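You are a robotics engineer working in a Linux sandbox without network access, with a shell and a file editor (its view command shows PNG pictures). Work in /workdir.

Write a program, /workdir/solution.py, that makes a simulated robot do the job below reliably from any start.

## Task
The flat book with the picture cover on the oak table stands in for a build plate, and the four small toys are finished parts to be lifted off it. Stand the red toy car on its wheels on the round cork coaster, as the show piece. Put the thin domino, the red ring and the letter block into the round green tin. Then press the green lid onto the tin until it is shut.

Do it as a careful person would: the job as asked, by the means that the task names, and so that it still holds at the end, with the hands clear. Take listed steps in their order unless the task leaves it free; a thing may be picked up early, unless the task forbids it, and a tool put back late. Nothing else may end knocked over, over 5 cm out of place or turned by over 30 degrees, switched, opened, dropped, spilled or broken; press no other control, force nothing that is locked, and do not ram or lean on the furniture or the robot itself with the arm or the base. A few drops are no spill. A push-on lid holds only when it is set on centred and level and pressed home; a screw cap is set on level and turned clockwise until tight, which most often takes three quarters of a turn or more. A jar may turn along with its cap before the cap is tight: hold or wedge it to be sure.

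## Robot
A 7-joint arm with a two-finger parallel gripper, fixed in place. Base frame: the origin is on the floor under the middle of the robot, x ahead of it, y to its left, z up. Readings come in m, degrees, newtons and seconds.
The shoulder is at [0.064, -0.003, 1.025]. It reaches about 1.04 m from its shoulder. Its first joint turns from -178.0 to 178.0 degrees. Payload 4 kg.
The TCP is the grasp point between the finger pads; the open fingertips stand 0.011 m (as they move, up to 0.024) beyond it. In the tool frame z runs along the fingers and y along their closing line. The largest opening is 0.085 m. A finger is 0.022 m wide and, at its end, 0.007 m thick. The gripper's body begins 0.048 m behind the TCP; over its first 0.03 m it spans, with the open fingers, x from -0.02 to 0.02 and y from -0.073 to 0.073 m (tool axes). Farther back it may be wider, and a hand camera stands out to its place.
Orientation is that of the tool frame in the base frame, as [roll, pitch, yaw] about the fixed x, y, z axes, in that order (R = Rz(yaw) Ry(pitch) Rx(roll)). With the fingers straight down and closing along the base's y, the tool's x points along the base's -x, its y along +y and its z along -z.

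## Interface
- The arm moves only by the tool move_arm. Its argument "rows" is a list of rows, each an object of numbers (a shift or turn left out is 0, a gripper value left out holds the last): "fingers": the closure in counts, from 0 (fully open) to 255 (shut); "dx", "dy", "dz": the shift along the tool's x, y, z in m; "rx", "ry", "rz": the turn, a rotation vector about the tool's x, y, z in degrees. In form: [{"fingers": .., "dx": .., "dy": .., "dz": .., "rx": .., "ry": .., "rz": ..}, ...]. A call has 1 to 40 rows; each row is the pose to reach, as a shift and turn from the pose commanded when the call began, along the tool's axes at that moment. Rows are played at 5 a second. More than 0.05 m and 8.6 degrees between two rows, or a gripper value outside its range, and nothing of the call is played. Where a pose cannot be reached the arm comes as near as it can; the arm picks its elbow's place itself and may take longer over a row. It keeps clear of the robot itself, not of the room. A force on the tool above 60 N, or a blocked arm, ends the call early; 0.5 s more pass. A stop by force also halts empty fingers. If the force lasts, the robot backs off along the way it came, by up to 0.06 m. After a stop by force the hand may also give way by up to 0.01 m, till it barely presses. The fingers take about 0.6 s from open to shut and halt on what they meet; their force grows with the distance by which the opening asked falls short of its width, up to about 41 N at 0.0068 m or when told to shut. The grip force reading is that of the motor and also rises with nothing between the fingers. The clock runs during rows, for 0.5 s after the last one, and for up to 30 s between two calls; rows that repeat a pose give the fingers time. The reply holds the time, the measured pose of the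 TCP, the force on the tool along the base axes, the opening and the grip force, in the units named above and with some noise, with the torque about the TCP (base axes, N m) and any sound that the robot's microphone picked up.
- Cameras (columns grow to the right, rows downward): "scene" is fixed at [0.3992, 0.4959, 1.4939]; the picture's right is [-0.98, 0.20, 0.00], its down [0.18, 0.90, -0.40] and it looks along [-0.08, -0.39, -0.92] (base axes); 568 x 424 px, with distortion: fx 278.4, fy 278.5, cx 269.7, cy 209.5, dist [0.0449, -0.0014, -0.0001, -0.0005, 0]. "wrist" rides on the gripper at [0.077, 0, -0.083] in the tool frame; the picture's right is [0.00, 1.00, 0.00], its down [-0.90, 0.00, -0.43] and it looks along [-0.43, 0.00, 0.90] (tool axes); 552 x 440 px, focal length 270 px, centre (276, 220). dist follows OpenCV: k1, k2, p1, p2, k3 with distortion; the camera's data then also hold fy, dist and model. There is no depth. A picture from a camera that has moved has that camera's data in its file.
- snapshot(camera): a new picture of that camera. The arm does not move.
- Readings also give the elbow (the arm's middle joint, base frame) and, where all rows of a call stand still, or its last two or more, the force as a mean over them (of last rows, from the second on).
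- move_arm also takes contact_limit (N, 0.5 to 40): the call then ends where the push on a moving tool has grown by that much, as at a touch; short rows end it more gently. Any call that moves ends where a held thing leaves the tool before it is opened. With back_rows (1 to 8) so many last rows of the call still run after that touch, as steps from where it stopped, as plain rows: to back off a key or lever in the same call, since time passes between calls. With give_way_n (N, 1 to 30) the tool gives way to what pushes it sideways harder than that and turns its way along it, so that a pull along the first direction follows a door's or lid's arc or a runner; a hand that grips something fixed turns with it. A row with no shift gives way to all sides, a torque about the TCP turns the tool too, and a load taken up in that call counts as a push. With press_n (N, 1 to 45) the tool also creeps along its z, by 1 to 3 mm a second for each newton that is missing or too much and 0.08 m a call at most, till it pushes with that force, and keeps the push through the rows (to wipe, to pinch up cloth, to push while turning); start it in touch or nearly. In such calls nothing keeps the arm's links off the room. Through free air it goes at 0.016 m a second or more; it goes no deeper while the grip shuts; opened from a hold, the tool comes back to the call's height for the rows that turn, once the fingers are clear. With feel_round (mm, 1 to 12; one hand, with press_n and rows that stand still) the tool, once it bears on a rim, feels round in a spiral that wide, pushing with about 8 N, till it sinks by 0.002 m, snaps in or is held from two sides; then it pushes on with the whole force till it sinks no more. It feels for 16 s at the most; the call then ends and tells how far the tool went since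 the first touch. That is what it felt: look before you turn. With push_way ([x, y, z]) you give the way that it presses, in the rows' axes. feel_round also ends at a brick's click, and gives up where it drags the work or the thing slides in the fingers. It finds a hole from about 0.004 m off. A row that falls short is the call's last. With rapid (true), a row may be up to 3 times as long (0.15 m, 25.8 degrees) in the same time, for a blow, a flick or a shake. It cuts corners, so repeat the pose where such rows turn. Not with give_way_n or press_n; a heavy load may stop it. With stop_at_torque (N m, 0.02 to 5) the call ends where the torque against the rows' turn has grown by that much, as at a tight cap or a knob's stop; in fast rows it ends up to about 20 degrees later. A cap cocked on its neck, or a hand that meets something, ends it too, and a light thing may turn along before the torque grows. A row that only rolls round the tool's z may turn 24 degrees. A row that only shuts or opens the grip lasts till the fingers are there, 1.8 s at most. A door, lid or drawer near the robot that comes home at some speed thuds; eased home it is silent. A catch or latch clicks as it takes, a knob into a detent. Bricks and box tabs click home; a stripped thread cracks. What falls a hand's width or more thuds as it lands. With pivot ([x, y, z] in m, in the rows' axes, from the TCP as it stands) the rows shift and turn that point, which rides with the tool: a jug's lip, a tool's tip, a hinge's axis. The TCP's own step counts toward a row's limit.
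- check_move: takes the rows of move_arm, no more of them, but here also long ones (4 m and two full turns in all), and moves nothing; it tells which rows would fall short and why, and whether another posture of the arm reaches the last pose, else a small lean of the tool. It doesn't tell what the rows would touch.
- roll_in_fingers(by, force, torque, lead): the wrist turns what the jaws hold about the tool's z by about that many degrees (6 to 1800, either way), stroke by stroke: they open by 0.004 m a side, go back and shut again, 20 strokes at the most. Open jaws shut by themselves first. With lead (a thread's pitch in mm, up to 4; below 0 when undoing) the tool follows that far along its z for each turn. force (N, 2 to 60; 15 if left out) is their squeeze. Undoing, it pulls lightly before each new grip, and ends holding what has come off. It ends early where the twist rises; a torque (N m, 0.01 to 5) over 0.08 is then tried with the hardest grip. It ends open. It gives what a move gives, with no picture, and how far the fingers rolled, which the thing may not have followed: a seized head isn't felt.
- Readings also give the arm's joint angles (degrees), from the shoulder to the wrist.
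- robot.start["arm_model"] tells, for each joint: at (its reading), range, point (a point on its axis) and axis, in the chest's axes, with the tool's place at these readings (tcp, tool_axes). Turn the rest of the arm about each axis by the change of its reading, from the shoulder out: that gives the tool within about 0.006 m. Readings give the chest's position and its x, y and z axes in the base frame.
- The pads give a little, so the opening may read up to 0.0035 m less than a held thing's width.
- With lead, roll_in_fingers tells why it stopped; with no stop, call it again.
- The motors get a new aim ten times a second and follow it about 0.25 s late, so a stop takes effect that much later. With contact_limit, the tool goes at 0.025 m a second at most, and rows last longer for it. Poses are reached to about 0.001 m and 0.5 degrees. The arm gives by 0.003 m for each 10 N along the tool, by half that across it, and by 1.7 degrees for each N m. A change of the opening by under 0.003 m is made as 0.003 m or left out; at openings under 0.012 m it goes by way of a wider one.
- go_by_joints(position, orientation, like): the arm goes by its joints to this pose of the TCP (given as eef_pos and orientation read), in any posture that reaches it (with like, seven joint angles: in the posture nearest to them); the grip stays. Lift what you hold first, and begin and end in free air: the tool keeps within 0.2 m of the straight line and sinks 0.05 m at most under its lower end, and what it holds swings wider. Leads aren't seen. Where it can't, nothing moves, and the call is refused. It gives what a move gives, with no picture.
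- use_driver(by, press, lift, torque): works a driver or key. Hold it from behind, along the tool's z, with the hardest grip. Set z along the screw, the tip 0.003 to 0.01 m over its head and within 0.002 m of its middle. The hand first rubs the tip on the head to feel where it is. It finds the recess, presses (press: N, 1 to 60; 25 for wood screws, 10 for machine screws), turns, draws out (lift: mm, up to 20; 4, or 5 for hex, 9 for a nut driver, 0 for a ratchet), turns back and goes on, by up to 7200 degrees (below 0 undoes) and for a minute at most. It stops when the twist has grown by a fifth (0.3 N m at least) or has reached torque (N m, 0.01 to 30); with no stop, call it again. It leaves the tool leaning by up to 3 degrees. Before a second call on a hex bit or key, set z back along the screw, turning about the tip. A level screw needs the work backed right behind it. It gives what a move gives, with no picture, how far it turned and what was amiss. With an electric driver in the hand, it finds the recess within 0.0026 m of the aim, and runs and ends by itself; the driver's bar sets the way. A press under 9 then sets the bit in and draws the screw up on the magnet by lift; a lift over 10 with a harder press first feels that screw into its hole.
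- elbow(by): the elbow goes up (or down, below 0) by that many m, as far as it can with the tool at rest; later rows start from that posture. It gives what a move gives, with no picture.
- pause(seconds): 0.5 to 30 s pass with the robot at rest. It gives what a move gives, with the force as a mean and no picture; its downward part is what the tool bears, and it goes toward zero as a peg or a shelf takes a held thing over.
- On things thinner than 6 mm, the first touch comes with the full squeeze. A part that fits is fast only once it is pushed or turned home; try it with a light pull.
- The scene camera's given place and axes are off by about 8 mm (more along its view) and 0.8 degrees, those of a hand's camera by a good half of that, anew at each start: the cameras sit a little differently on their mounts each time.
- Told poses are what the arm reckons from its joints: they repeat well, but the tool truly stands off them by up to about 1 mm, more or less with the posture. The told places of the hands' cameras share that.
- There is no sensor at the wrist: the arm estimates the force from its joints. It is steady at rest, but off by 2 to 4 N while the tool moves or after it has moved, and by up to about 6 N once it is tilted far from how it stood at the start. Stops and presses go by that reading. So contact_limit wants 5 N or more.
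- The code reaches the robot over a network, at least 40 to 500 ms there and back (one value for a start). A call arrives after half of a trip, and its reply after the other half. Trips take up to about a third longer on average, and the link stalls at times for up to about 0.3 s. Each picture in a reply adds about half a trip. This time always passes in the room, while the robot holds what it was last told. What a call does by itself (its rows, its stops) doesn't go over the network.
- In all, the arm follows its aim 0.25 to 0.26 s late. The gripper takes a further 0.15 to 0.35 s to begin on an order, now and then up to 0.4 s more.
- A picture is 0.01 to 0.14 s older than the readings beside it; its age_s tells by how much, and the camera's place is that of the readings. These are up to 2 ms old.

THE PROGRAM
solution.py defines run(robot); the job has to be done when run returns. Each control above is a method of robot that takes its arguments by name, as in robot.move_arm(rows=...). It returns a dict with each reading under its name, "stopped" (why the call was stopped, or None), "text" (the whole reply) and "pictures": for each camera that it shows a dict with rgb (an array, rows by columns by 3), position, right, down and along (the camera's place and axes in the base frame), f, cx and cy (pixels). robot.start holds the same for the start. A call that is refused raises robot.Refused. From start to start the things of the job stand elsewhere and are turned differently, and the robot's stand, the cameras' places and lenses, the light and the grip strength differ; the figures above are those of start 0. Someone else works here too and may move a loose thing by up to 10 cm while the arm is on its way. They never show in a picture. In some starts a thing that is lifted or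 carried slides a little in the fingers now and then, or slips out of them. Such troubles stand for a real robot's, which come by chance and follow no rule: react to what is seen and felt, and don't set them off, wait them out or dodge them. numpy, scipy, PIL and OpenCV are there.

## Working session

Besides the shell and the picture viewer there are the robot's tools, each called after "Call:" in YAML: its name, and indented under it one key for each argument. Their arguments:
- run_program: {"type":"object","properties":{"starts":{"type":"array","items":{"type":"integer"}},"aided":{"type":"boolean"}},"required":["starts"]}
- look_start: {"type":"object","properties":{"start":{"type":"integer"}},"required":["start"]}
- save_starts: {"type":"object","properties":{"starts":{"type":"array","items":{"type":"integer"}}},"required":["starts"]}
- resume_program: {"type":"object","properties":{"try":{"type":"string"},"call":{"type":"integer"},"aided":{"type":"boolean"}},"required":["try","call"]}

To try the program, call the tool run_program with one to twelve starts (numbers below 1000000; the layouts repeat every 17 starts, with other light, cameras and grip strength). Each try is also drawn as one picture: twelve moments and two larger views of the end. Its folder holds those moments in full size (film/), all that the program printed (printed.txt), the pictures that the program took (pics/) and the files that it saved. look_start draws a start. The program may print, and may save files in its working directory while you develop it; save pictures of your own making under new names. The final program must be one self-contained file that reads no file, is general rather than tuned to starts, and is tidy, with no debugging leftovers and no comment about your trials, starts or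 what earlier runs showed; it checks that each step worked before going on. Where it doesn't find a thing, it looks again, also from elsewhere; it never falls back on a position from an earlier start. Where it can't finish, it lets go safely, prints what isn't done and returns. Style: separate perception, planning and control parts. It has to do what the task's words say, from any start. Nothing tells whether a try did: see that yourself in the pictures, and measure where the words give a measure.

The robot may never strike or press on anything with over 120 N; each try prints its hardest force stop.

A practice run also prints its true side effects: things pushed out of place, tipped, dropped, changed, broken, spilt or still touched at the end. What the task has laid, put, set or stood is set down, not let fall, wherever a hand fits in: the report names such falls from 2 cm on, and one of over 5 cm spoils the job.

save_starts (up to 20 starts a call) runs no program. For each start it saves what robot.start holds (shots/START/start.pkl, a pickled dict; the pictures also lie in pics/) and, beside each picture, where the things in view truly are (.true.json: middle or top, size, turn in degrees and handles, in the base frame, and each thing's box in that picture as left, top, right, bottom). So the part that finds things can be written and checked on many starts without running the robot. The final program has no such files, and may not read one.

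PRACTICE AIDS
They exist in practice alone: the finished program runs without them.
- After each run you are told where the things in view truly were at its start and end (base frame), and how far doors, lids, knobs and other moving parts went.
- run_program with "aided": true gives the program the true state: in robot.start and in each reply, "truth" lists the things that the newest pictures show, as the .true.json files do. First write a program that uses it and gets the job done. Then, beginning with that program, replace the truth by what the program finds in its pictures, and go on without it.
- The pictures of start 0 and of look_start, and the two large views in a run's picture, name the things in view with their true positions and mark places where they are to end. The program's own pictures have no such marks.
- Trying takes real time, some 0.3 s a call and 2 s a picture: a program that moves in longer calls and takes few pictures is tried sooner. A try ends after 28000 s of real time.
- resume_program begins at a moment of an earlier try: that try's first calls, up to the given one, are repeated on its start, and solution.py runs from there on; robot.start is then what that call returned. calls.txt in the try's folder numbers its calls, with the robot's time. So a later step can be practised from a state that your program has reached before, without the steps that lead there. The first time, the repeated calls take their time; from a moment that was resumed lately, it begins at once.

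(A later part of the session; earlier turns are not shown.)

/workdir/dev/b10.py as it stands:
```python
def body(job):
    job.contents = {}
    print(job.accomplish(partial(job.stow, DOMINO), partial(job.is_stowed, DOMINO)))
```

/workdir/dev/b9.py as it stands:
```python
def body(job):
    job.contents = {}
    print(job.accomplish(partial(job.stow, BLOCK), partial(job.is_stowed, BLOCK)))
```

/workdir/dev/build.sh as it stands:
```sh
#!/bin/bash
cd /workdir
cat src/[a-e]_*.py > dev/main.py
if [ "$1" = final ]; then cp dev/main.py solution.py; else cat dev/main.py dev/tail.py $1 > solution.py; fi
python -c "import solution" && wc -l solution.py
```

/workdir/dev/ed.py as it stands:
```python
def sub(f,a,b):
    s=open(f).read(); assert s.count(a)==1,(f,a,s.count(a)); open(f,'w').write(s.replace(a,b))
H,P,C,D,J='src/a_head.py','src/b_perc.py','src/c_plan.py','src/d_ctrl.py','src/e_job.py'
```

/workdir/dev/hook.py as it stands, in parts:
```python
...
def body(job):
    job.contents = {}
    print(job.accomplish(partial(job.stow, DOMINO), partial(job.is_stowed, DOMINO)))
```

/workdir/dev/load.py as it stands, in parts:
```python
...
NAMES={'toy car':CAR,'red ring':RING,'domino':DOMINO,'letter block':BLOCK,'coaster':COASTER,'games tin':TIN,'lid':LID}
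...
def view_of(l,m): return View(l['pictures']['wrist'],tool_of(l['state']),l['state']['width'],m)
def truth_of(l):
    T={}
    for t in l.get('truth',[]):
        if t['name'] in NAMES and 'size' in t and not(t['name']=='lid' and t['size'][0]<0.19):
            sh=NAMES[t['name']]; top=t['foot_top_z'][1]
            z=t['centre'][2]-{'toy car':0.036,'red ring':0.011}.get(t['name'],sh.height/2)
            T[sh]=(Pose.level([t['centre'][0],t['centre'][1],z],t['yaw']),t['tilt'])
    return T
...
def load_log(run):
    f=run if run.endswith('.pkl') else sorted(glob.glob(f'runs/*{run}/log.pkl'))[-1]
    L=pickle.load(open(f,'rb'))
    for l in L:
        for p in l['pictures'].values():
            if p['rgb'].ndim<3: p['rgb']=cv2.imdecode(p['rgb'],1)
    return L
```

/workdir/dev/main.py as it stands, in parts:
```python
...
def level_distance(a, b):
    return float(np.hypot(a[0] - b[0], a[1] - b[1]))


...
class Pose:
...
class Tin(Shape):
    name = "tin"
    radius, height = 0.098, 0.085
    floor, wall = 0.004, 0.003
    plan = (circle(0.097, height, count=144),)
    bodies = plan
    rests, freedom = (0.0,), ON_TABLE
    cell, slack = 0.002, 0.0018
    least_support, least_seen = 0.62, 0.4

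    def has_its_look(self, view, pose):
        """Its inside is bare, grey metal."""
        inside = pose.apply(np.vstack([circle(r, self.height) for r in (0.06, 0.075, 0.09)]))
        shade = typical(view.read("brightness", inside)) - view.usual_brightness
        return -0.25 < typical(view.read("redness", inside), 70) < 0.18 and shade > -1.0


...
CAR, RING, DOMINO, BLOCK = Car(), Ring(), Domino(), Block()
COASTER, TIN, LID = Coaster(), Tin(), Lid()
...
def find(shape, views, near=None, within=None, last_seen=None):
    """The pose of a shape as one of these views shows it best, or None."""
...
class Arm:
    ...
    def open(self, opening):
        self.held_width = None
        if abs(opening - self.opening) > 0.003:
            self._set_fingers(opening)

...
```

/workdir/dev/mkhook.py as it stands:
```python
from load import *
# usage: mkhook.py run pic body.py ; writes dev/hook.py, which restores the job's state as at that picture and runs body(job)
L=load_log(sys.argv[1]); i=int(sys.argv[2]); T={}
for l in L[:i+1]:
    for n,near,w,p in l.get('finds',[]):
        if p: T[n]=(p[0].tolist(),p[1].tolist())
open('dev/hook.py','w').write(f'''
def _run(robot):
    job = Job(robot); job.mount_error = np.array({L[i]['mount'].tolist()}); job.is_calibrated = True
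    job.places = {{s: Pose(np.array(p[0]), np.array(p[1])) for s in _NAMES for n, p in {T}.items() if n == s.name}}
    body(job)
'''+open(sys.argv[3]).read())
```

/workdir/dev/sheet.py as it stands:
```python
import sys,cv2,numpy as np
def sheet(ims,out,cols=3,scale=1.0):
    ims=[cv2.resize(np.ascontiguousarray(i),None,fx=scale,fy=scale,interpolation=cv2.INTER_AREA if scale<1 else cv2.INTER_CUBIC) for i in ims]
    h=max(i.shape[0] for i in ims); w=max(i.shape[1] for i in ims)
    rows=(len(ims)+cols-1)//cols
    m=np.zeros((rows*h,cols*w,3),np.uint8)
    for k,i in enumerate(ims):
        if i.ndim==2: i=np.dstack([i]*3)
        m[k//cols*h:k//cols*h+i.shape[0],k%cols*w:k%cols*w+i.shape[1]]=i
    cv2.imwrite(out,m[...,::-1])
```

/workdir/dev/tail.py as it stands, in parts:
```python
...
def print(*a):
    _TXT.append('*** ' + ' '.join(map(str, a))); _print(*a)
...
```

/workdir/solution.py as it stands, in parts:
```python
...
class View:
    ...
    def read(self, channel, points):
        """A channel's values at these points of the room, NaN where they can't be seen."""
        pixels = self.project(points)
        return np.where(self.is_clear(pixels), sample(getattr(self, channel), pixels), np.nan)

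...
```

```bash
cd /workdir && python - <<'E'
import sys; sys.path.insert(0,'dev')
from ed import *
sub(P,"least_support, least_seen = 0.62, 0.4","least_support, least_seen = 0.72, 0.4")
E
t=$(grep -A5 'DROP red' runs/029_start64/log.txt | grep 'recover' | awk '{print $1}'); grep " $t s" runs/029_start64/calls.txt; sed 's/BLOCK/RING/g' dev/b9.py > dev/b10.py; echo "    print(job.accomplish(partial(job.stow, BLOCK), partial(job.is_stowed, BLOCK)))" >> dev/b10.py; sed -i 's/    job.contents = {}/    job.places[RING] = Pose.level([0.464, 0.186, 0.775]); job.contents = {DOMINO: Pose.level([0.045, 0, 0.004])}/' dev/b10.py; python dev/mkhook.py 029_start64 29 dev/b10.py && dev/build.sh dev/hook.py
```

```text
130 234.2 s move_arm
1583 solution.py
```

Call:
resume_program:
  try: "029_start64"
  call: 130
  aided: true

```text
start 64: the program ran to its end; ended at 313 s after 48 calls; force stops 0; side effects: none; picture: runs/030_start64/film.png
truly, at the start (base frame, m): toy car middle [0.38, 0.225, 0.811], turned 90.0 degrees; coaster middle [0.455, 0.659, 0.763], turned 29.0 degrees; red ring middle [0.475, 0.31, 0.786], turned 90.0 degrees; games tin middle [0.453, 0.018, 0.802], turned 2.0 degrees; letter block middle [0.475, 0.19, 0.792], turned 90.0 degrees; domino middle [0.38, 0.335, 0.779], turned 90.0 degrees; front axle of the toy car middle [0.38, 0.261, 0.791], turned to -0.0 degrees (shut 0.0, open 360.0); rear axle of the toy car middle [0.38, 0.189, 0.791], turned to -0.0 degrees (shut 0.0, open 360.0); book middle [0.43, 0.26, 0.767], turned 90.0 degrees
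truly, at the end (base frame, m): toy car middle [0.455, 0.659, 0.802], turned -101.0 degrees; coaster middle [0.455, 0.659, 0.763], turned 29.0 degrees; red ring middle [0.435, 0.045, 0.775], turned -58.0 degrees; games tin middle [0.453, 0.018, 0.802], turned 2.0 degrees; letter block middle [0.432, -0.022, 0.781], turned 152.0 degrees; domino middle [0.498, 0.019, 0.768], turned 92.0 degrees; teaspoon middle [0.64, -0.14, 0.767], turned 170.0 degrees; lid middle [0.67, 0.06, 0.777], turned 90.0 degrees; book middle [0.43, 0.26, 0.767], turned 90.0 degrees; mug middle [0.65, -0.26, 0.807], turned -120.0 degrees; milk jug middle [0.84, -0.13, 0.81], turned -90.0 degrees
truly, parts that move: front axle of the toy car turns from 0 (shut) to 360 (open) degrees: -0 at the start, -0 to 194.9 on the way, 187.5 at the end; rear axle of the toy car turns from 0 (shut) to 360 (open) degrees: -0 at the start, -0 to 17.3 on the way, 10.9 at the end; right table drawer slides from 0 (shut) to 330 (open) mm: 0 at the start, 0 to 0 on the way, 0 at the end; left table drawer slides from 0 (shut) to 330 (open) mm: 0 at the start, 0 to 0 on the way, 0 at the end
True
True
```

```bash
cd /workdir && grep 'find\|fit\|\*\*\*' runs/030_start64/log.txt | cut -c1-150
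```

```text
   find red ring [0.4645, 0.1841, 0.8106] yaw 3.0 tilt 0.0 err [-1.5, -0.9, 1.6] tyaw 25.0 ttilt 0 (0.2s)
   find red ring [0.4626, 0.1835, 0.8062] yaw -0.2 tilt 0.0 err [-3.4, -1.5, -2.8] tyaw 25.0 ttilt 0 (0.2s)
   fit2 red ring [0.4645, 0.1842, 0.8101] yaw 0.1 tilt 0.0  err [-1.5, -0.8, 1.1] tyaw 25.0 ttilt 0
   find red ring [0.4657, 0.185, 0.8103] yaw -1.6 tilt 0.0 err [-0.3, 0.0, 1.3] tyaw 25.0 ttilt 0 (0.1s)
   find tin [0.4527, 0.0178, 0.7599] yaw 2.5 tilt 0.0 err [-0.3, -0.2, 0.4] tyaw 2.0 ttilt 0 (0.1s)
   find red ring [0.4335, 0.0441, 0.7613] yaw -1.9 tilt 0.0 err [-1.5, -0.9, -2.7] tyaw -58.0 ttilt 0 (0.1s)
   find tin [0.4522, 0.0179, 0.7598] yaw -1.3 tilt 0.0 err [-0.8, -0.1, 0.3] tyaw 2.0 ttilt 0 (0.2s)
*** True
   find letter block [0.474, 0.1892, 0.773] yaw -0.0 tilt 0.0 err [-1.0, -0.8, -2.0] tyaw 90.0 ttilt 0 (0.2s)
   find letter block [0.4737, 0.1894, 0.7745] yaw -0.0 tilt 0.0 err [-1.3, -0.6, -0.5] tyaw 90.0 ttilt 0 (0.1s)
   fit2 letter block [0.474, 0.1894, 0.7749] yaw -0.0 tilt 0.0  err [-1.0, -0.6, -0.1] tyaw 90.0 ttilt 0
   find letter block [0.4739, 0.1893, 0.7748] yaw -0.1 tilt 0.0 err [-1.1, -0.7, -0.2] tyaw 90.0 ttilt 0 (0.0s)
   find tin [0.4521, 0.017, 0.7597] yaw 3.4 tilt 0.0 err [-0.9, -1.0, 0.2] tyaw 2.0 ttilt 0 (0.2s)
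   find letter block [0.4313, -0.0227, 0.7642] yaw 62.5 tilt 0.0 err [-0.7, -0.7, 0.2] tyaw 152.0 ttilt 0 (0.2s)
   find tin [0.4526, 0.0165, 0.7599] yaw -0.5 tilt 0.0 err [-0.4, -1.5, 0.4] tyaw 2.0 ttilt 0 (0.2s)
*** True
```

```bash
cd /workdir && cat > dev/replay.py <<'E'
from load import *
from multiprocessing import Pool
def work(f):
    L=load_log(f); last={}; out=[]; TT={}
    for i,l in enumerate(L):
        T=truth_of(l); TT.update(T)
        for n,near,w,p in l.get('finds',[]):
            sh=[s for s in NAMES.values() if s.name==n][0]
            if 'survey' not in l['tag'] and sh in (RING,DOMINO,BLOCK,CAR,LID) and sh in TT:
                v=view_of(l,l['mount']); t=time.time(); q=find(sh,[v],near,w,last.get(sh))
                e=lambda P:None if P is None else (round(1000*level_distance(P.position,TT[sh][0].position),1),round(1000*(P.position[2]-TT[sh][0].position[2])))
                out.append((f[5:-8],i,l['tag'][-30:],n,e(p and Pose(*p)),e(q),time.time()-t))
            if p: last[sh]=Pose(*p)
    return out
if __name__=='__main__':
    R=sum(Pool(2).map(work,sorted(glob.glob(f'runs/{sys.argv[1]}/log.pkl'))),[])
    print(len(R),'max time',max(r[6] for r in R))
    for n in sorted({r[3] for r in R}):
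        for k in (4,5):
            e=np.array([r[k] for r in R if r[3]==n and r[k]]); print(n,k,len(e),np.percentile(abs(e),[50,95,100],axis=0).T.ravel())
    for r in R:
        if (r[4] is None)!=(r[5] is None) or r[5] and (r[5][0]>5 or abs(r[5][1])>9): print(*r[:6])
E
time python dev/replay.py '022_*'
```

```text
290 max time 2.1901488304138184
domino 4 67 [ 1.    1.77  2.4   2.    6.   10.  ]
domino 5 67 [ 1.    1.94  2.4   2.    6.   10.  ]
letter block 4 50 [ 0.7   2.12  2.8   2.   14.   24.  ]
letter block 5 50 [ 0.7   2.12  2.8   2.   14.   24.  ]
lid 4 48 [0.7   1.795 2.2   1.    3.    3.   ]
lid 5 48 [0.7   1.795 2.2   1.    3.    3.   ]
red ring 4 48 [0.9   2.065 2.2   1.    4.    6.   ]
red ring 5 48 [0.85  1.965 2.1   1.    4.    6.   ]
toy car 4 64 [0.8  1.97 2.7  2.   4.   5.  ]
toy car 5 64 [0.8  1.97 2.7  2.   4.   5.  ]
022_start36 28 d:block>locate:block>look_from letter block (1.5, 23) (1.5, 23)
022_start39 32 d:block>locate:block>look_from letter block (0.7, 24) (0.7, 24)
022_start41 16 domino>locate:domino>look_from domino (1.1, -10) (1.1, -10)
022_start41 29 d:block>locate:block>look_from letter block (1.0, 14) (1.0, 14)
022_start45 31 d:block>locate:block>look_from letter block (2.8, 14) (2.8, 14)
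022_start50 32 d:block>locate:block>look_from letter block (1.9, 12) (1.9, 12)
real	1m21.204s
user	2m23.633s
sys	0m1.441s
```

```bash
cd /workdir && cat > dev/t27.py <<'E'
from load import *
for f in sorted(glob.glob('runs/0[0-2]*/log.pkl')):
    try: L=pickle.load(open(f,'rb'))
    except Exception: continue
    last={}
    for i,l in enumerate(L):
        for t in l.get('truth',[]):
            if t['name'] in ('games tin','coaster') and 'size' in t:
                c=np.array(t['centre'])
                if t['name'] in last and np.linalg.norm(c-last[t['name']][0])>0.015: print(f[5:-8],t['name'],(c-last[t['name']][0]).round(3),last[t['name']][1][-40:],'->',i,l.get('tag','')[-40:])
                last[t['name']]=(c,l.get('tag',''))
E
python dev/t27.py
```

```text
029_start62 games tin [0.079 0.002 0.   ] domino>take_hold:domino>has_moved:domino -> 19 is_stowed:domino>locate:domino>look_from
```

```bash
cd /workdir && dev/build.sh final && awk 'length>100 {print FILENAME":"FNR": "$0}' src/*.py; python -m pyflakes solution.py 2>&1 | head; python - <<'E'
import re,ast
s=open('solution.py').read(); t=ast.parse(s)
names=set()
for n in ast.walk(t):
    if isinstance(n,(ast.FunctionDef,ast.ClassDef)): names.add(n.name)
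    if isinstance(n,ast.Name) and isinstance(n.ctx,ast.Store): names.add(n.id)
    if isinstance(n,ast.alias): names.add(n.asname or n.name)
    if isinstance(n,ast.arg): names.add(n.arg)
print([n for n in names if len(re.findall(r'\b'+n+r'\b',s))<2])
print([l for l in s.split('\n') if re.search(r'start \d|trial|earlier|debug|truth|open\(.*["\']',l) and '#' in l])
E
sed -n '/def measure/,/def regard_load/p' src/e_job.py
```

```text
1505 solution.py
src/b_perc.py:524:     slope = np.atleast_3d(cv2.Sobel(image, cv2.CV_32F, 1, 0) + 1j * cv2.Sobel(image, cv2.CV_32F, 0, 1))
src/d_ctrl.py:123:     return dict(zip(("dx", "dy", "dz", "rx", "ry", "rz"), [*change.position.tolist(), *turned.tolist()]))
python3.13: No module named pyflakes
['__matmul__']
[]
    def measure(self, shape, least_lean):
        """Look at a thing from afar and from over its grasp; returns the pose that fits both.

        Where it can't be made out from close by, as when it lies aslant, the hand stays higher.
        """
        for hover in HOVER * np.array([1, 1, 2, 2, 3, 3]):
            from_afar, far_view = self.locate(shape)
            grasp = self.choose_grasp(shape, from_afar, least_lean)
            self.travel(grasp.tool.raised(hover))
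            close_view = self.look()
            seen = self.spot(shape, [close_view], from_afar.position)
            pose = refine(shape, seen or from_afar, [far_view, close_view]) or seen
            if pose and is_same_place(shape, pose, from_afar):
                self.places[shape] = pose
                return pose
            if seen is None:
                self.failed_grasps[shape].append(grasp)
        raise Setback(f"the {shape.name} can't be made out from close by")

    def pick(self, shape, least_lean=0):
        """Take a thing and lift it a little."""
        self.arm.open(FULL_OPENING)
        pose = self.measure(shape, least_lean)
        grasp = self.choose_grasp(shape, pose, least_lean)
        self.arm.open(grasp.opening)
        self.travel(grasp.tool.raised(HOVER), EXACTLY)
        try:
            self.take_hold(shape, pose, grasp)
        except Setback:
            self.failed_grasps[shape].append(grasp)
            raise
        del self.places[shape]
        self.load = Load(shape, grasp.hold, grasp.tool.inverse() @ pose, self.arm.tool)
        self.arm.move(self.arm.tool.raised(0.03), 2 * CAREFUL)

    def take_hold(self, shape, pose, grasp):
        """Come down on a thing, see that it is still there, and shut the fingers on it."""
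        # Where a full grip has failed, as at the book's edge, a shallow one is worth a try.
        most_rise = 0.02 if self.failed_grasps[shape] else 0.006
        if self.straddle(grasp, feel_for_ground=shape is DOMINO) > most_rise:
            raise Setback(f"something is in the way of the fingers at the {shape.name}")
        if self.has_moved(shape, pose, by=0.012):
            raise Setback(f"the {shape.name} has moved")
        if not self.arm.grip(grasp.hold.width):
            self.arm.open(grasp.opening)
            raise Setback(f"the fingers did not catch the {shape.name}")

    def straddle(self, grasp, feel_for_ground):
        """Lower the open fingers round a thing; returns how far over the grasp they must stay."""
        lowest = grasp.tool.raised(-0.012 if feel_for_ground else 0.0)
        if not (self.arm.feel_toward(grasp.tool.raised(0.005), CAREFUL, BUMP)
                or self.arm.feel_toward(lowest, CREEPING, TOUCH)):
            return 0.0
        forward_swing = fingertip_reach(grasp.hold.width) - fingertip_reach(grasp.opening)
        rise = self.arm.tool.position[2] + forward_swing + 0.001 - grasp.tool.position[2]
        self.arm.move(grasp.tool.raised(rise), CAREFUL, EXACTLY)
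        return rise

    def regard_load(self):
```

```bash
cd /workdir && sed -n 520,528p src/b_perc.py && echo ---- && sed -n 118,126p src/d_ctrl.py && cat dev/build.sh && wc -l src/*.py solution.py
```

```text
def edge_directions(image, edge_step):
    """Per pixel a complex number with twice the edge's direction, of size 1 at a clear edge."""
    image = cv2.GaussianBlur(image, (0, 0), 0.7)
    slope = np.atleast_3d(cv2.Sobel(image, cv2.CV_32F, 1, 0) + 1j * cv2.Sobel(image, cv2.CV_32F, 0, 1))
    return (slope ** 2).sum(axis=2) / ((abs(slope) ** 2).sum(axis=2) + (2.5 * edge_step) ** 2)


def plan_template(shape, yaw, size):
----
                   **options)


def as_row(change):
    turned = Rotation.from_matrix(change.axes).as_rotvec(degrees=True)
    return dict(zip(("dx", "dy", "dz", "rx", "ry", "rz"), [*change.position.tolist(), *turned.tolist()]))

#!/bin/bash
cd /workdir
cat src/[a-e]_*.py > dev/main.py
if [ "$1" = final ]; then cp dev/main.py solution.py; else cat dev/main.py dev/tail.py $1 > solution.py; fi
python -c "import solution" && wc -l solution.py
   132 src/a_head.py
   600 src/b_perc.py
   295 src/c_plan.py
   124 src/d_ctrl.py
   354 src/e_job.py
  1505 solution.py
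  3010 total
```

```bash
cd /workdir && python - <<'E'
import sys
sys.path.insert(0,'dev')
from ed import *
sub(P,"""    slope = np.atleast_3d(cv2.Sobel(image, cv2.CV_32F, 1, 0) + 1j * cv2.Sobel(image, cv2.CV_32F, 0, 1))
""","""    across, down = cv2.Sobel(image, cv2.CV_32F, 1, 0), cv2.Sobel(image, cv2.CV_32F, 0, 1)
    slope = np.atleast_3d(across + 1j * down)
""")
sub(D,"""    return dict(zip(("dx", "dy", "dz", "rx", "ry", "rz"), [*change.position.tolist(), *turned.tolist()]))
""","""    values = [*change.position.tolist(), *turned.tolist()]
    return dict(zip(("dx", "dy", "dz", "rx", "ry", "rz"), values))
""")
E
dev/build.sh final; awk 'length>100' solution.py | wc -l; cat src/a_head.py src/d_ctrl.py
```

```text
1507 solution.py
0
"""Stand the toy car on the coaster, put the other toys into the tin and press the lid on.

The file has four parts: perception (pictures to poses), planning (poses to hand poses and
paths), control (the arm's calls) and the job, which ties them together and checks each step.
Lengths are in metres, angles in degrees, and poses in the robot's base frame.
"""

import itertools
import re
from contextlib import suppress
from dataclasses import dataclass, replace
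from functools import cached_property, partial

import cv2
import numpy as np
from scipy import fft, ndimage
from scipy.optimize import least_squares
from scipy.spatial.transform import Rotation

# ======================================================================================
# Geometry
# ======================================================================================

UP = np.array([0.0, 0.0, 1.0])
TABLE_TOP = 0.76
FULL_OPENING = 0.085


def bearing(vector):
    """The direction of a vector seen from above."""
    return float(np.degrees(np.arctan2(vector[1], vector[0])))


def level_vector(heading):
    return np.array([np.cos(np.radians(heading)), np.sin(np.radians(heading)), 0.0])


def level_distance(a, b):
    return float(np.hypot(a[0] - b[0], a[1] - b[1]))


def wrapped(angle, period=360.0):
    return (angle + period / 2) % period - period / 2


def at_height(point, z):
    return np.array([point[0], point[1], z])


def turn(axis, angle):
    return Rotation.from_euler(axis, angle, degrees=True).as_matrix()


def circle(radius, z=0.0, centre=(0.0, 0.0), count=72):
    angles = np.linspace(0.0, 2 * np.pi, count, endpoint=False)
    return np.column_stack([centre[0] + radius * np.cos(angles),
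                            centre[1] + radius * np.sin(angles), np.full(count, z)])


def rectangle(length, width, z=0.0):
    return np.array([(a * length / 2, b * width / 2, z)
                     for a, b in ((1, 1), (-1, 1), (-1, -1), (1, -1))])


def fingertip_reach(opening):
    """How far the fingertips stand beyond the TCP: they swing forward as they shut."""
    swing = 0.0376 - (FULL_OPENING - opening) / 2
    return 0.011 + 0.92 * (np.sqrt(0.0571 ** 2 - swing ** 2) - 0.043)


def finger_parts(opening):
    """The corners of the convex bodies that enclose the fingers, in the tool's frame."""
    gap, tip = opening / 2, fingertip_reach(opening)
    pad = [(0.0125, gap - 0.001, tip + 0.001), (0.0125, gap + 0.009, tip + 0.001),
           (0.0125, gap - 0.001, tip - 0.04), (0.0125, gap + 0.017, tip - 0.035)]
    links = [(0.016, gap - 0.003, tip - 0.036), (0.016, gap + 0.036, tip - 0.045),
             (0.02, 0.0, -0.05), (0.02, 0.075, -0.06), (0.02, 0.0, -0.08)]
    return [np.array([(face * x, side * y, z) for x, y, z in part for face in (-1, 1)])
            for part in (pad, links) for side in (-1, 1)]


@dataclass(frozen=True, eq=False)
class Pose:
    position: np.ndarray
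    axes: np.ndarray

    @classmethod
    def level(cls, position, yaw=0.0):
        return cls(np.array(position, float), turn("z", yaw))

    @classmethod
    def of_tool(cls, readings):
        axes = Rotation.from_euler("xyz", readings["orientation"], degrees=True).as_matrix()
        return cls(np.array(readings["eef_pos"], float), axes)

    @classmethod
    def of_camera(cls, picture):
        axes = np.column_stack([picture["right"], picture["down"], picture["along"]])
        return cls(np.array(picture["position"], float), Rotation.from_matrix(axes).as_matrix())

    @property
    def yaw(self):
        return bearing(self.axes[:, 0])

    @property
    def tilt(self):
        return float(np.degrees(np.arccos(min(1.0, abs(self.axes[2, 2])))))

    def apply(self, points):
        return np.asarray(points) @ self.axes.T + self.position

    def inverse(self):
        return Pose(-self.axes.T @ self.position, self.axes.T)

    def shifted(self, shift):
        return Pose(self.position + shift, self.axes)

    def raised(self, by):
        return self.shifted(by * UP)

    def angle_to(self, other):
        return float(np.degrees(Rotation.from_matrix(self.axes.T @ other.axes).magnitude()))

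    def nudged(self, change):
        """Shifted by change[:3] and turned about its origin by change[3:] (radians)."""
        return Pose(self.position + change[:3],
                    Rotation.from_rotvec(change[3:]).as_matrix() @ self.axes)

    def __matmul__(self, other):
        return Pose(self.apply(other.position), self.axes @ other.axes)



# ======================================================================================
# Control
# ======================================================================================

# Paces, as the way of one row.
BRISK, STEADY, CAREFUL, CREEPING = 0.04, 0.022, 0.005, 0.001
# How near a move has to come to its goal.
ROUGHLY, EXACTLY = 0.004, 0.0012


class Setback(Exception):
    """Something went otherwise than planned, so the step has to be taken up anew."""


class Slip(Setback):
    """The held thing has left the fingers."""


class OutOfReach(Setback):
    """The arm has come as near as it can, which is not near enough."""


class Arm:
    """The robot's calls, with poses in the base frame and a watch on the grip."""

    def __init__(self, robot, planner):
        self.robot, self.planner = robot, planner
        self.readings = robot.start
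        self.held_width = None
        self.heard_snap = False     # whether a push fit has snapped home, and not popped off since

    @property
    def tool(self):
        return Pose.of_tool(self.readings)

    @property
    def opening(self):
        return self.readings["width"]

    @property
    def is_wound_up(self):
        """Whether the shoulder has wound round so far that its joints may run to their ends."""
        _, forward_lean, twist, *_ = self.readings["joint angles"]
        return forward_lean < 0 or abs(twist) > 55

    def picture(self):
        return self.robot.snapshot(camera="wrist")["pictures"]["wrist"]

    def _call(self, control, **arguments):
        """Use one of the robot's controls; returns why it stopped early, if it did."""
        try:
            self.readings = control(**arguments)
        except self.robot.Refused as refusal:
            raise Setback(f"the arm refused a move ({refusal})") from refusal
        for sound in re.findall(r"\b(snap|pop)\b", self.readings["text"]):
            self.heard_snap = sound == "snap"
        stopped = self.readings["stopped"] or ""
        if self.held_width and ("left the tool" in stopped or self.opening < self.held_width / 2):
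            self.held_width = None
            raise Slip("the thing slipped out of the fingers")
        return stopped

    def _play(self, goal, pace, **options):
        """Go straight to the goal; returns why the arm stopped on the way, if it did."""
        poses = self.planner.steps(self.tool, goal, pace)
        per_call = 39 if self.tool.angle_to(poses[0]) < 4 else 22    # under half a turn
        for first in range(0, len(poses), per_call):
            back = self.tool.inverse()
            rows = [as_row(back @ pose) for pose in poses[first:first + per_call]]
            stopped = self._call(self.robot.move_arm, rows=rows + rows[-1:], **options)
            if stopped:
                return stopped
        return ""

    def unfold(self, tool):
        """Go to a pose in free air by the joints, elbow up and wrist untwisted."""
        angles = Rotation.from_matrix(tool.axes).as_euler("xyz", degrees=True)
        posture = [self.planner.azimuth(tool.position), 10, 0, 95, 0, 60, 0]
        self._call(self.robot.go_by_joints, position=tool.position.tolist(),
                   orientation=angles.tolist(), like=posture)

    def move(self, goal, pace, tolerance=ROUGHLY):
        """Go straight to a pose through free air."""
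        for _ in range(3):
            miss = np.linalg.norm(goal.position - self.tool.position)
            if miss < tolerance and self.tool.angle_to(goal) < 800 * tolerance:
                return
            stopped = self._play(goal, pace)
            if stopped:
                raise Setback(f"the arm was stopped ({stopped})")
        if np.linalg.norm(goal.position - self.tool.position) > 0.01:
            raise OutOfReach("the arm can't reach there")

    def feel_toward(self, goal, pace, force):
        """Go straight to a pose unless something is in the way; returns whether it touched."""
        return bool(self._play(goal, pace, contact_limit=force))

    def _set_fingers(self, opening):
        counts = float(np.clip(255 * (1 - opening / FULL_OPENING), 0, 255))
        self._call(self.robot.move_arm, rows=[{"fingers": counts}] * 2)

    def open(self, opening):
        self.held_width = None
        if abs(opening - self.opening) > 0.003:
            self._set_fingers(opening)

    def grip(self, width):
        """Shut the fingers; returns whether they now hold a thing of that width."""
        self._set_fingers(0.0)
        self.held_width = width if abs(self.opening - width) < 0.005 else None
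        return self.held_width is not None

    def press_down(self, force, **options):
        """Push straight down with a force."""
        way = self.tool.axes.T @ -UP
        self._call(self.robot.move_arm, rows=[{}] * 10, press_n=force, push_way=way.tolist(),
                   **options)


def as_row(change):
    turned = Rotation.from_matrix(change.axes).as_rotvec(degrees=True)
    values = [*change.position.tolist(), *turned.tolist()]
    return dict(zip(("dx", "dy", "dz", "rx", "ry", "rz"), values))
```

```bash
cd /workdir && cat src/e_job.py
```

```text
# ======================================================================================
# The job
# ======================================================================================

TOYS = (DOMINO, RING, BLOCK)
HOVER = 0.05        # the height over a grasp or a set-down from which the hand takes a last look
NEARBY = 0.13       # how far from its last place a thing is sought first
SLIDE = 0.014       # how much lower than it was gripped a thing may come to hang
TOUCH, BUMP = 5, 8  # the forces that end a creeping and a careful move
TRIES = 6


class Job:
    def __init__(self, robot):
        self.planner = Planner(robot.start)
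        self.arm = Arm(robot, self.planner)
        self.mount_error = np.zeros(6)
        self.places = {}            # where each thing that is not in the hand was last seen
        self.failed_grasps = {shape: [] for shape in HOLDS}
        self.contents = {}          # the poses of the toys in the tin, from the middle of its foot
        self.fallen = set()         # the things that have fallen and not been set down since
        self.load = None
        self.lid_origin = None      # the tool's pose when it took the lid off the table
        self.is_calibrated = False

    # ---- Moving and looking

    def travel(self, goal, tolerance=ROUGHLY):
        """Go to a pose over the things on the table."""
        hang, girth, pace = HAND_HANG, HAND_GIRTH, BRISK
        if self.load:
            body = (self.arm.tool @ self.load.grip).apply(self.load.shape.envelope)
            hang = max(hang, self.arm.tool.position[2] - body[:, 2].min())
            girth, pace = max(girth, self.load.shape.radius + 0.02), STEADY
        *corners, end = route(self.arm.tool, goal, self.places, hang, girth)
        for corner in corners:
            self.arm.move(corner, pace)
        self.arm.move(end, pace, tolerance)

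    def look(self):
        return View(self.arm.picture(), self.arm.tool, self.arm.opening, self.mount_error)

    def look_past_load(self):
        view = self.look()
        if self.load:
            for sag in (0.0, SLIDE):
                held = (self.arm.tool @ self.load.grip).raised(-sag)
                view.hide(held.apply(self.load.shape.envelope))
        return view

    def look_from(self, viewpoint):
        """Take a picture from a viewpoint, or from as near to it as the arm gets."""
        def reaches(goal):
            with suppress(OutOfReach):
                self.travel(goal)
                return True
            return False

        if (not reaches(viewpoint) or self.arm.is_wound_up) and not self.load:
            rest = self.planner.resting_pose(viewpoint.position)
            reaches(self.arm.tool.raised(rest.position[2] - self.arm.tool.position[2]))
            self.arm.unfold(rest)
            reaches(viewpoint)
        return self.look_past_load()

    def spot(self, shape, views, near=None, within=NEARBY):
        """Find a thing in these views and note its place; returns the pose or None."""
        pose = find(shape, views, near, within, self.places.get(shape))
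        if pose is not None:
            self.places[shape] = pose
        return pose

    def locate(self, shape):
        """Look for a thing from one viewpoint after another; returns its pose and the view."""
        for viewpoint in self.planner.search_views(shape, self.places.get(shape)):
            view = self.look_from(viewpoint)
            if shape is COASTER and CAR in self.places:
                view.hide(self.places[CAR].apply(CAR.envelope))
            pose = self.spot(shape, [view])
            if pose is not None:
                return pose, view
        raise Setback(f"the {shape.name} is nowhere to be seen")

    def place_of(self, shape):
        return self.places.get(shape) or self.locate(shape)[0]

    def approach(self, shape, hand_for):
        """Go to hand_for(the thing's pose), and follow the thing until it is seen to stay."""
        pose = self.place_of(shape)
        for _ in range(TRIES):
            self.travel(hand_for(pose))
            seen = self.spot(shape, [self.look_past_load()], pose.position) or self.locate(shape)[0]
            if is_same_place(shape, seen, pose):
                self.travel(hand_for(seen))
                return seen
            pose = seen
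        raise Setback(f"the {shape.name} does not stay in one place")

    def has_moved(self, shape, pose, by):
        """Whether one more look shows the thing not at this pose, but farther than that from it."""
        views = [self.look_past_load()]
        seen = self.spot(shape, views, pose.position, by) or self.spot(shape, views, pose.position)
        return seen is not None and level_distance(seen.position, pose.position) > by

    # ---- Taking and setting down

    def choose_grasp(self, shape, pose, least_lean):
        others = {other: place for other, place in self.places.items() if other is not shape}
        return self.planner.grasp(shape, pose, others, least_lean, heading_of(self.arm.tool),
                                  self.failed_grasps[shape])

    def measure(self, shape, least_lean):
        """Look at a thing from afar and from over its grasp; returns the pose that fits both.

        Where it can't be made out from close by, as when it lies aslant, the hand stays higher.
        """
        for hover in HOVER * np.array([1, 1, 2, 2, 3, 3]):
            from_afar, far_view = self.locate(shape)
            grasp = self.choose_grasp(shape, from_afar, least_lean)
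            self.travel(grasp.tool.raised(hover))
            close_view = self.look()
            seen = self.spot(shape, [close_view], from_afar.position)
            pose = refine(shape, seen or from_afar, [far_view, close_view]) or seen
            if pose and is_same_place(shape, pose, from_afar):
                self.places[shape] = pose
                return pose
            if seen is None:
                self.failed_grasps[shape].append(grasp)
        raise Setback(f"the {shape.name} can't be made out from close by")

    def pick(self, shape, least_lean=0):
        """Take a thing and lift it a little."""
        self.arm.open(FULL_OPENING)
        pose = self.measure(shape, least_lean)
        grasp = self.choose_grasp(shape, pose, least_lean)
        self.arm.open(grasp.opening)
        self.travel(grasp.tool.raised(HOVER), EXACTLY)
        try:
            self.take_hold(shape, pose, grasp)
        except Setback:
            self.failed_grasps[shape].append(grasp)
            raise
        del self.places[shape]
        self.load = Load(shape, grasp.hold, grasp.tool.inverse() @ pose, self.arm.tool)
        self.arm.move(self.arm.tool.raised(0.03), 2 * CAREFUL)

    def take_hold(self, shape, pose, grasp):
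        """Come down on a thing, see that it is still there, and shut the fingers on it."""
        # Where a full grip has failed, as at the book's edge, a shallow one is worth a try.
        most_rise = 0.02 if self.failed_grasps[shape] else 0.006
        if self.straddle(grasp, feel_for_ground=shape is DOMINO) > most_rise:
            raise Setback(f"something is in the way of the fingers at the {shape.name}")
        if self.has_moved(shape, pose, by=0.012):
            raise Setback(f"the {shape.name} has moved")
        if not self.arm.grip(grasp.hold.width):
            self.arm.open(grasp.opening)
            raise Setback(f"the fingers did not catch the {shape.name}")

    def straddle(self, grasp, feel_for_ground):
        """Lower the open fingers round a thing; returns how far over the grasp they must stay."""
        lowest = grasp.tool.raised(-0.012 if feel_for_ground else 0.0)
        if not (self.arm.feel_toward(grasp.tool.raised(0.005), CAREFUL, BUMP)
                or self.arm.feel_toward(lowest, CREEPING, TOUCH)):
            return 0.0
        forward_swing = fingertip_reach(grasp.hold.width) - fingertip_reach(grasp.opening)
        rise = self.arm.tool.position[2] + forward_swing + 0.001 - grasp.tool.position[2]
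        self.arm.move(grasp.tool.raised(rise), CAREFUL, EXACTLY)
        return rise

    def regard_load(self):
        """See how the held thing truly sits between the fingers."""
        shape, tool, view = self.load.shape, self.arm.tool, self.look()
        sighting = fit(shape, tool @ self.load.grip, [view], shape.freedom, doubt=0.01)
        if sighting.support >= shape.least_support:
            self.load = replace(self.load, grip=tool.inverse() @ sighting.pose)

    def lower(self, goal):
        """Lower the load until it rests; returns how far over the goal the tool then is."""
        self.arm.move(Pose(at_height(goal.position, self.arm.tool.position[2]), goal.axes),
                      CAREFUL, EXACTLY)
        if not (self.arm.feel_toward(goal.raised(SLIDE), CAREFUL, BUMP)
                or self.arm.feel_toward(goal.raised(-0.02), CREEPING, TOUCH)):
            raise Setback(f"the {self.load.shape.name} came to rest on nothing")
        return self.arm.tool.position[2] - goal.position[2]

    def release(self, rise):
        """Let go of the load where it rests and draw the hand straight up."""
        shape, hold = self.load.shape, self.load.hold
        self.places[shape] = self.arm.tool @ self.load.grip
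        self.fallen.discard(shape)
        self.load = None
        self.arm.open(hold.width + hold.release)
        self.arm.move(self.arm.tool.raised(rise), STEADY)

    def recover(self):
        """After a setback, put back what is still held and bring the empty hand up."""
        if self.load and self.arm.held_width:
            self.arm.move(self.arm.tool.raised(0.02), CAREFUL)
            self.travel(self.load.origin.raised(0.03))
            self.lower(self.load.origin)
            self.release(0.03)
        if self.load:
            lost_at = (self.arm.tool @ self.load.grip).position
            self.places[self.load.shape] = Pose.level(at_height(lost_at, TABLE_TOP + 0.015))
            if lost_at[2] > TABLE_TOP + 0.02:
                self.fallen.add(self.load.shape)
            self.load = None
        clear = TABLE_TOP + TIN.height + LID.height + HAND_HANG
        self.arm.move(self.arm.tool.raised(max(0.01, clear - self.arm.tool.position[2])), STEADY)

    # ---- The steps, and the checks of their results

    def survey(self):
        """Look over the table, learn how the camera sits on the hand, and find the things."""
        viewpoints = self.planner.overviews()
        self.arm.unfold(viewpoints[0])
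        overviews = [self.look_from(viewpoint) for viewpoint in viewpoints]
        car = self.spot(CAR, overviews) or self.locate(CAR)[0]
        close_views = [self.look_from(viewpoint)
                       for viewpoint in self.planner.calibration_views(car.position)]
        self.mount_error, matches = estimate_mount_error(overviews + close_views)
        self.is_calibrated = matches >= 80
        for shape in (TIN, LID, COASTER):
            self.spot(shape, overviews)
        for toy in TOYS:
            self.spot(toy, close_views, car.position, 0.22)

    def stand_car(self):
        def on_coaster(coaster):
            top = coaster.position + COASTER.height * UP
            return self.planner.set_down_pose(top, self.load.grip, swing)

        def short_of_coaster(coaster):
            tool = on_coaster(coaster)
            return tool.shifted(-0.11 * level_vector(heading_of(tool))).raised(HOVER)

        middle = np.mean([self.place_of(shape).position for shape in (TIN, LID)], axis=0)
        lean, swing = self.planner.way_to(self.place_of(COASTER).position, middle)
        self.pick(CAR, lean)
        for _ in range(TRIES):
            coaster = self.approach(COASTER, short_of_coaster)
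            self.travel(on_coaster(coaster).raised(0.025))
            if not self.has_moved(COASTER, coaster, by=0.006):
                break
        if self.lower(on_coaster(coaster)) > SLIDE + 0.004:
            raise Setback("something is in the way over the coaster")
        self.release(0.06)

    def car_is_standing(self):
        self.arm.open(FULL_OPENING)
        car, view = self.locate(CAR)
        view.hide(car.apply(CAR.envelope))
        return stands_on_coaster(car, self.spot(COASTER, [view]) or self.locate(COASTER)[0])

    def stow(self, toy):
        def in_slot(tin):
            return self.planner.slot_pose(self.load, tin, self.contents)

        over_rim = TIN.height + 0.02
        self.place_of(TIN)
        self.pick(toy)
        tin = self.approach(TIN, lambda tin: in_slot(tin).raised(over_rim))
        self.arm.move(in_slot(tin).raised(0.035), STEADY)
        if self.lower(in_slot(tin)) > 0.03:
            raise Setback("something is in the way in the tin")
        self.release(over_rim)

    def is_stowed(self, toy):
        self.arm.open(FULL_OPENING)
        pose, view = self.locate(toy)
        tin = self.spot(TIN, [view]) or self.locate(TIN)[0]
        if lies_in_tin(pose, tin):
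            self.contents[toy] = pose.shifted(-tin.position)
        return toy in self.contents

    def shut_tin(self):
        self.arm.open(FULL_OPENING)
        is_covered = self.lid_origin is not None and covers(self.locate(LID)[0], self.places[TIN])
        tin = self.places[TIN] if is_covered else self.locate(TIN)[0]
        self.pick(LID)
        if is_covered:
            self.load = replace(self.load, origin=self.lid_origin)
        self.lid_origin = self.load.origin
        self.seat_lid(tin)
        self.press_lid()
        self.release(0.06)

    def seat_lid(self, tin):
        """Lower the lid over the rim. Where it lands on the rim, try a little to each side."""
        for offset in (np.zeros(3), *circle(0.0025, count=6)):
            seat = tin.position + offset + LID.seat * UP
            self.travel(self.planner.set_down_pose(seat, self.load.grip).raised(0.035))
            self.regard_load()
            gap = self.lower(self.planner.set_down_pose(seat, self.load.grip))
            if gap < 0.005 or self.arm.heard_snap:
                return
        raise Setback("the lid does not slip over the rim")

    def press_lid(self):
        """Press harder and harder until the lid has snapped home, then ease off."""
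        for force in (15, 28, 42):
            self.arm.press_down(force)
            if self.arm.heard_snap:
                break
        self.arm.press_down(4)
        if not self.arm.heard_snap:
            raise Setback("the lid does not snap home")

    def tin_is_shut(self):
        self.arm.open(FULL_OPENING)
        return self.arm.heard_snap and sits_on_tin(self.locate(LID)[0], self.places[TIN])

    def accomplish(self, act, is_done):
        """Act until the check finds the step done; returns whether it came to that."""
        for _ in range(TRIES):
            self.survive(act)
            if self.survive(is_done):
                return True
        return False

    def survive(self, action):
        """Returns the action's result, or None after recovering from a setback."""
        for recovery in (None, *[self.recover] * 3):
            try:
                return recovery() if recovery else action()
            except Setback as setback:
                print(f"Setback: {setback}.")
        return None

    def withdraw(self):
        self.survive(self.recover)
        self.survive(partial(self.travel, self.planner.overviews()[1]))


def run(robot):
    job = Job(robot)
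    steps = [("surveying the table", job.survey, lambda: job.is_calibrated),
             ("standing the car on the coaster", job.stand_car, job.car_is_standing),
             *[(f"putting the {toy.name} into the tin", partial(job.stow, toy),
                partial(job.is_stowed, toy)) for toy in TOYS],
             ("shutting the tin", job.shut_tin, job.tin_is_shut)]
    for index, (_, act, is_done) in enumerate(steps):
        if not job.accomplish(act, is_done):
            print("Not done: " + "; ".join(name for name, _, _ in steps[index:]) + ".")
            break
    else:
        if job.survive(job.car_is_standing) or job.accomplish(job.stand_car, job.car_is_standing):
            print("Done: the car stands on the coaster, and the toys are in the shut tin.")
        else:
            print("Not done: the car no longer stands on the coaster.")
    for shape in job.fallen:
        print(f"The {shape.name} slipped from the fingers and lies where it fell.")
    job.withdraw()
```

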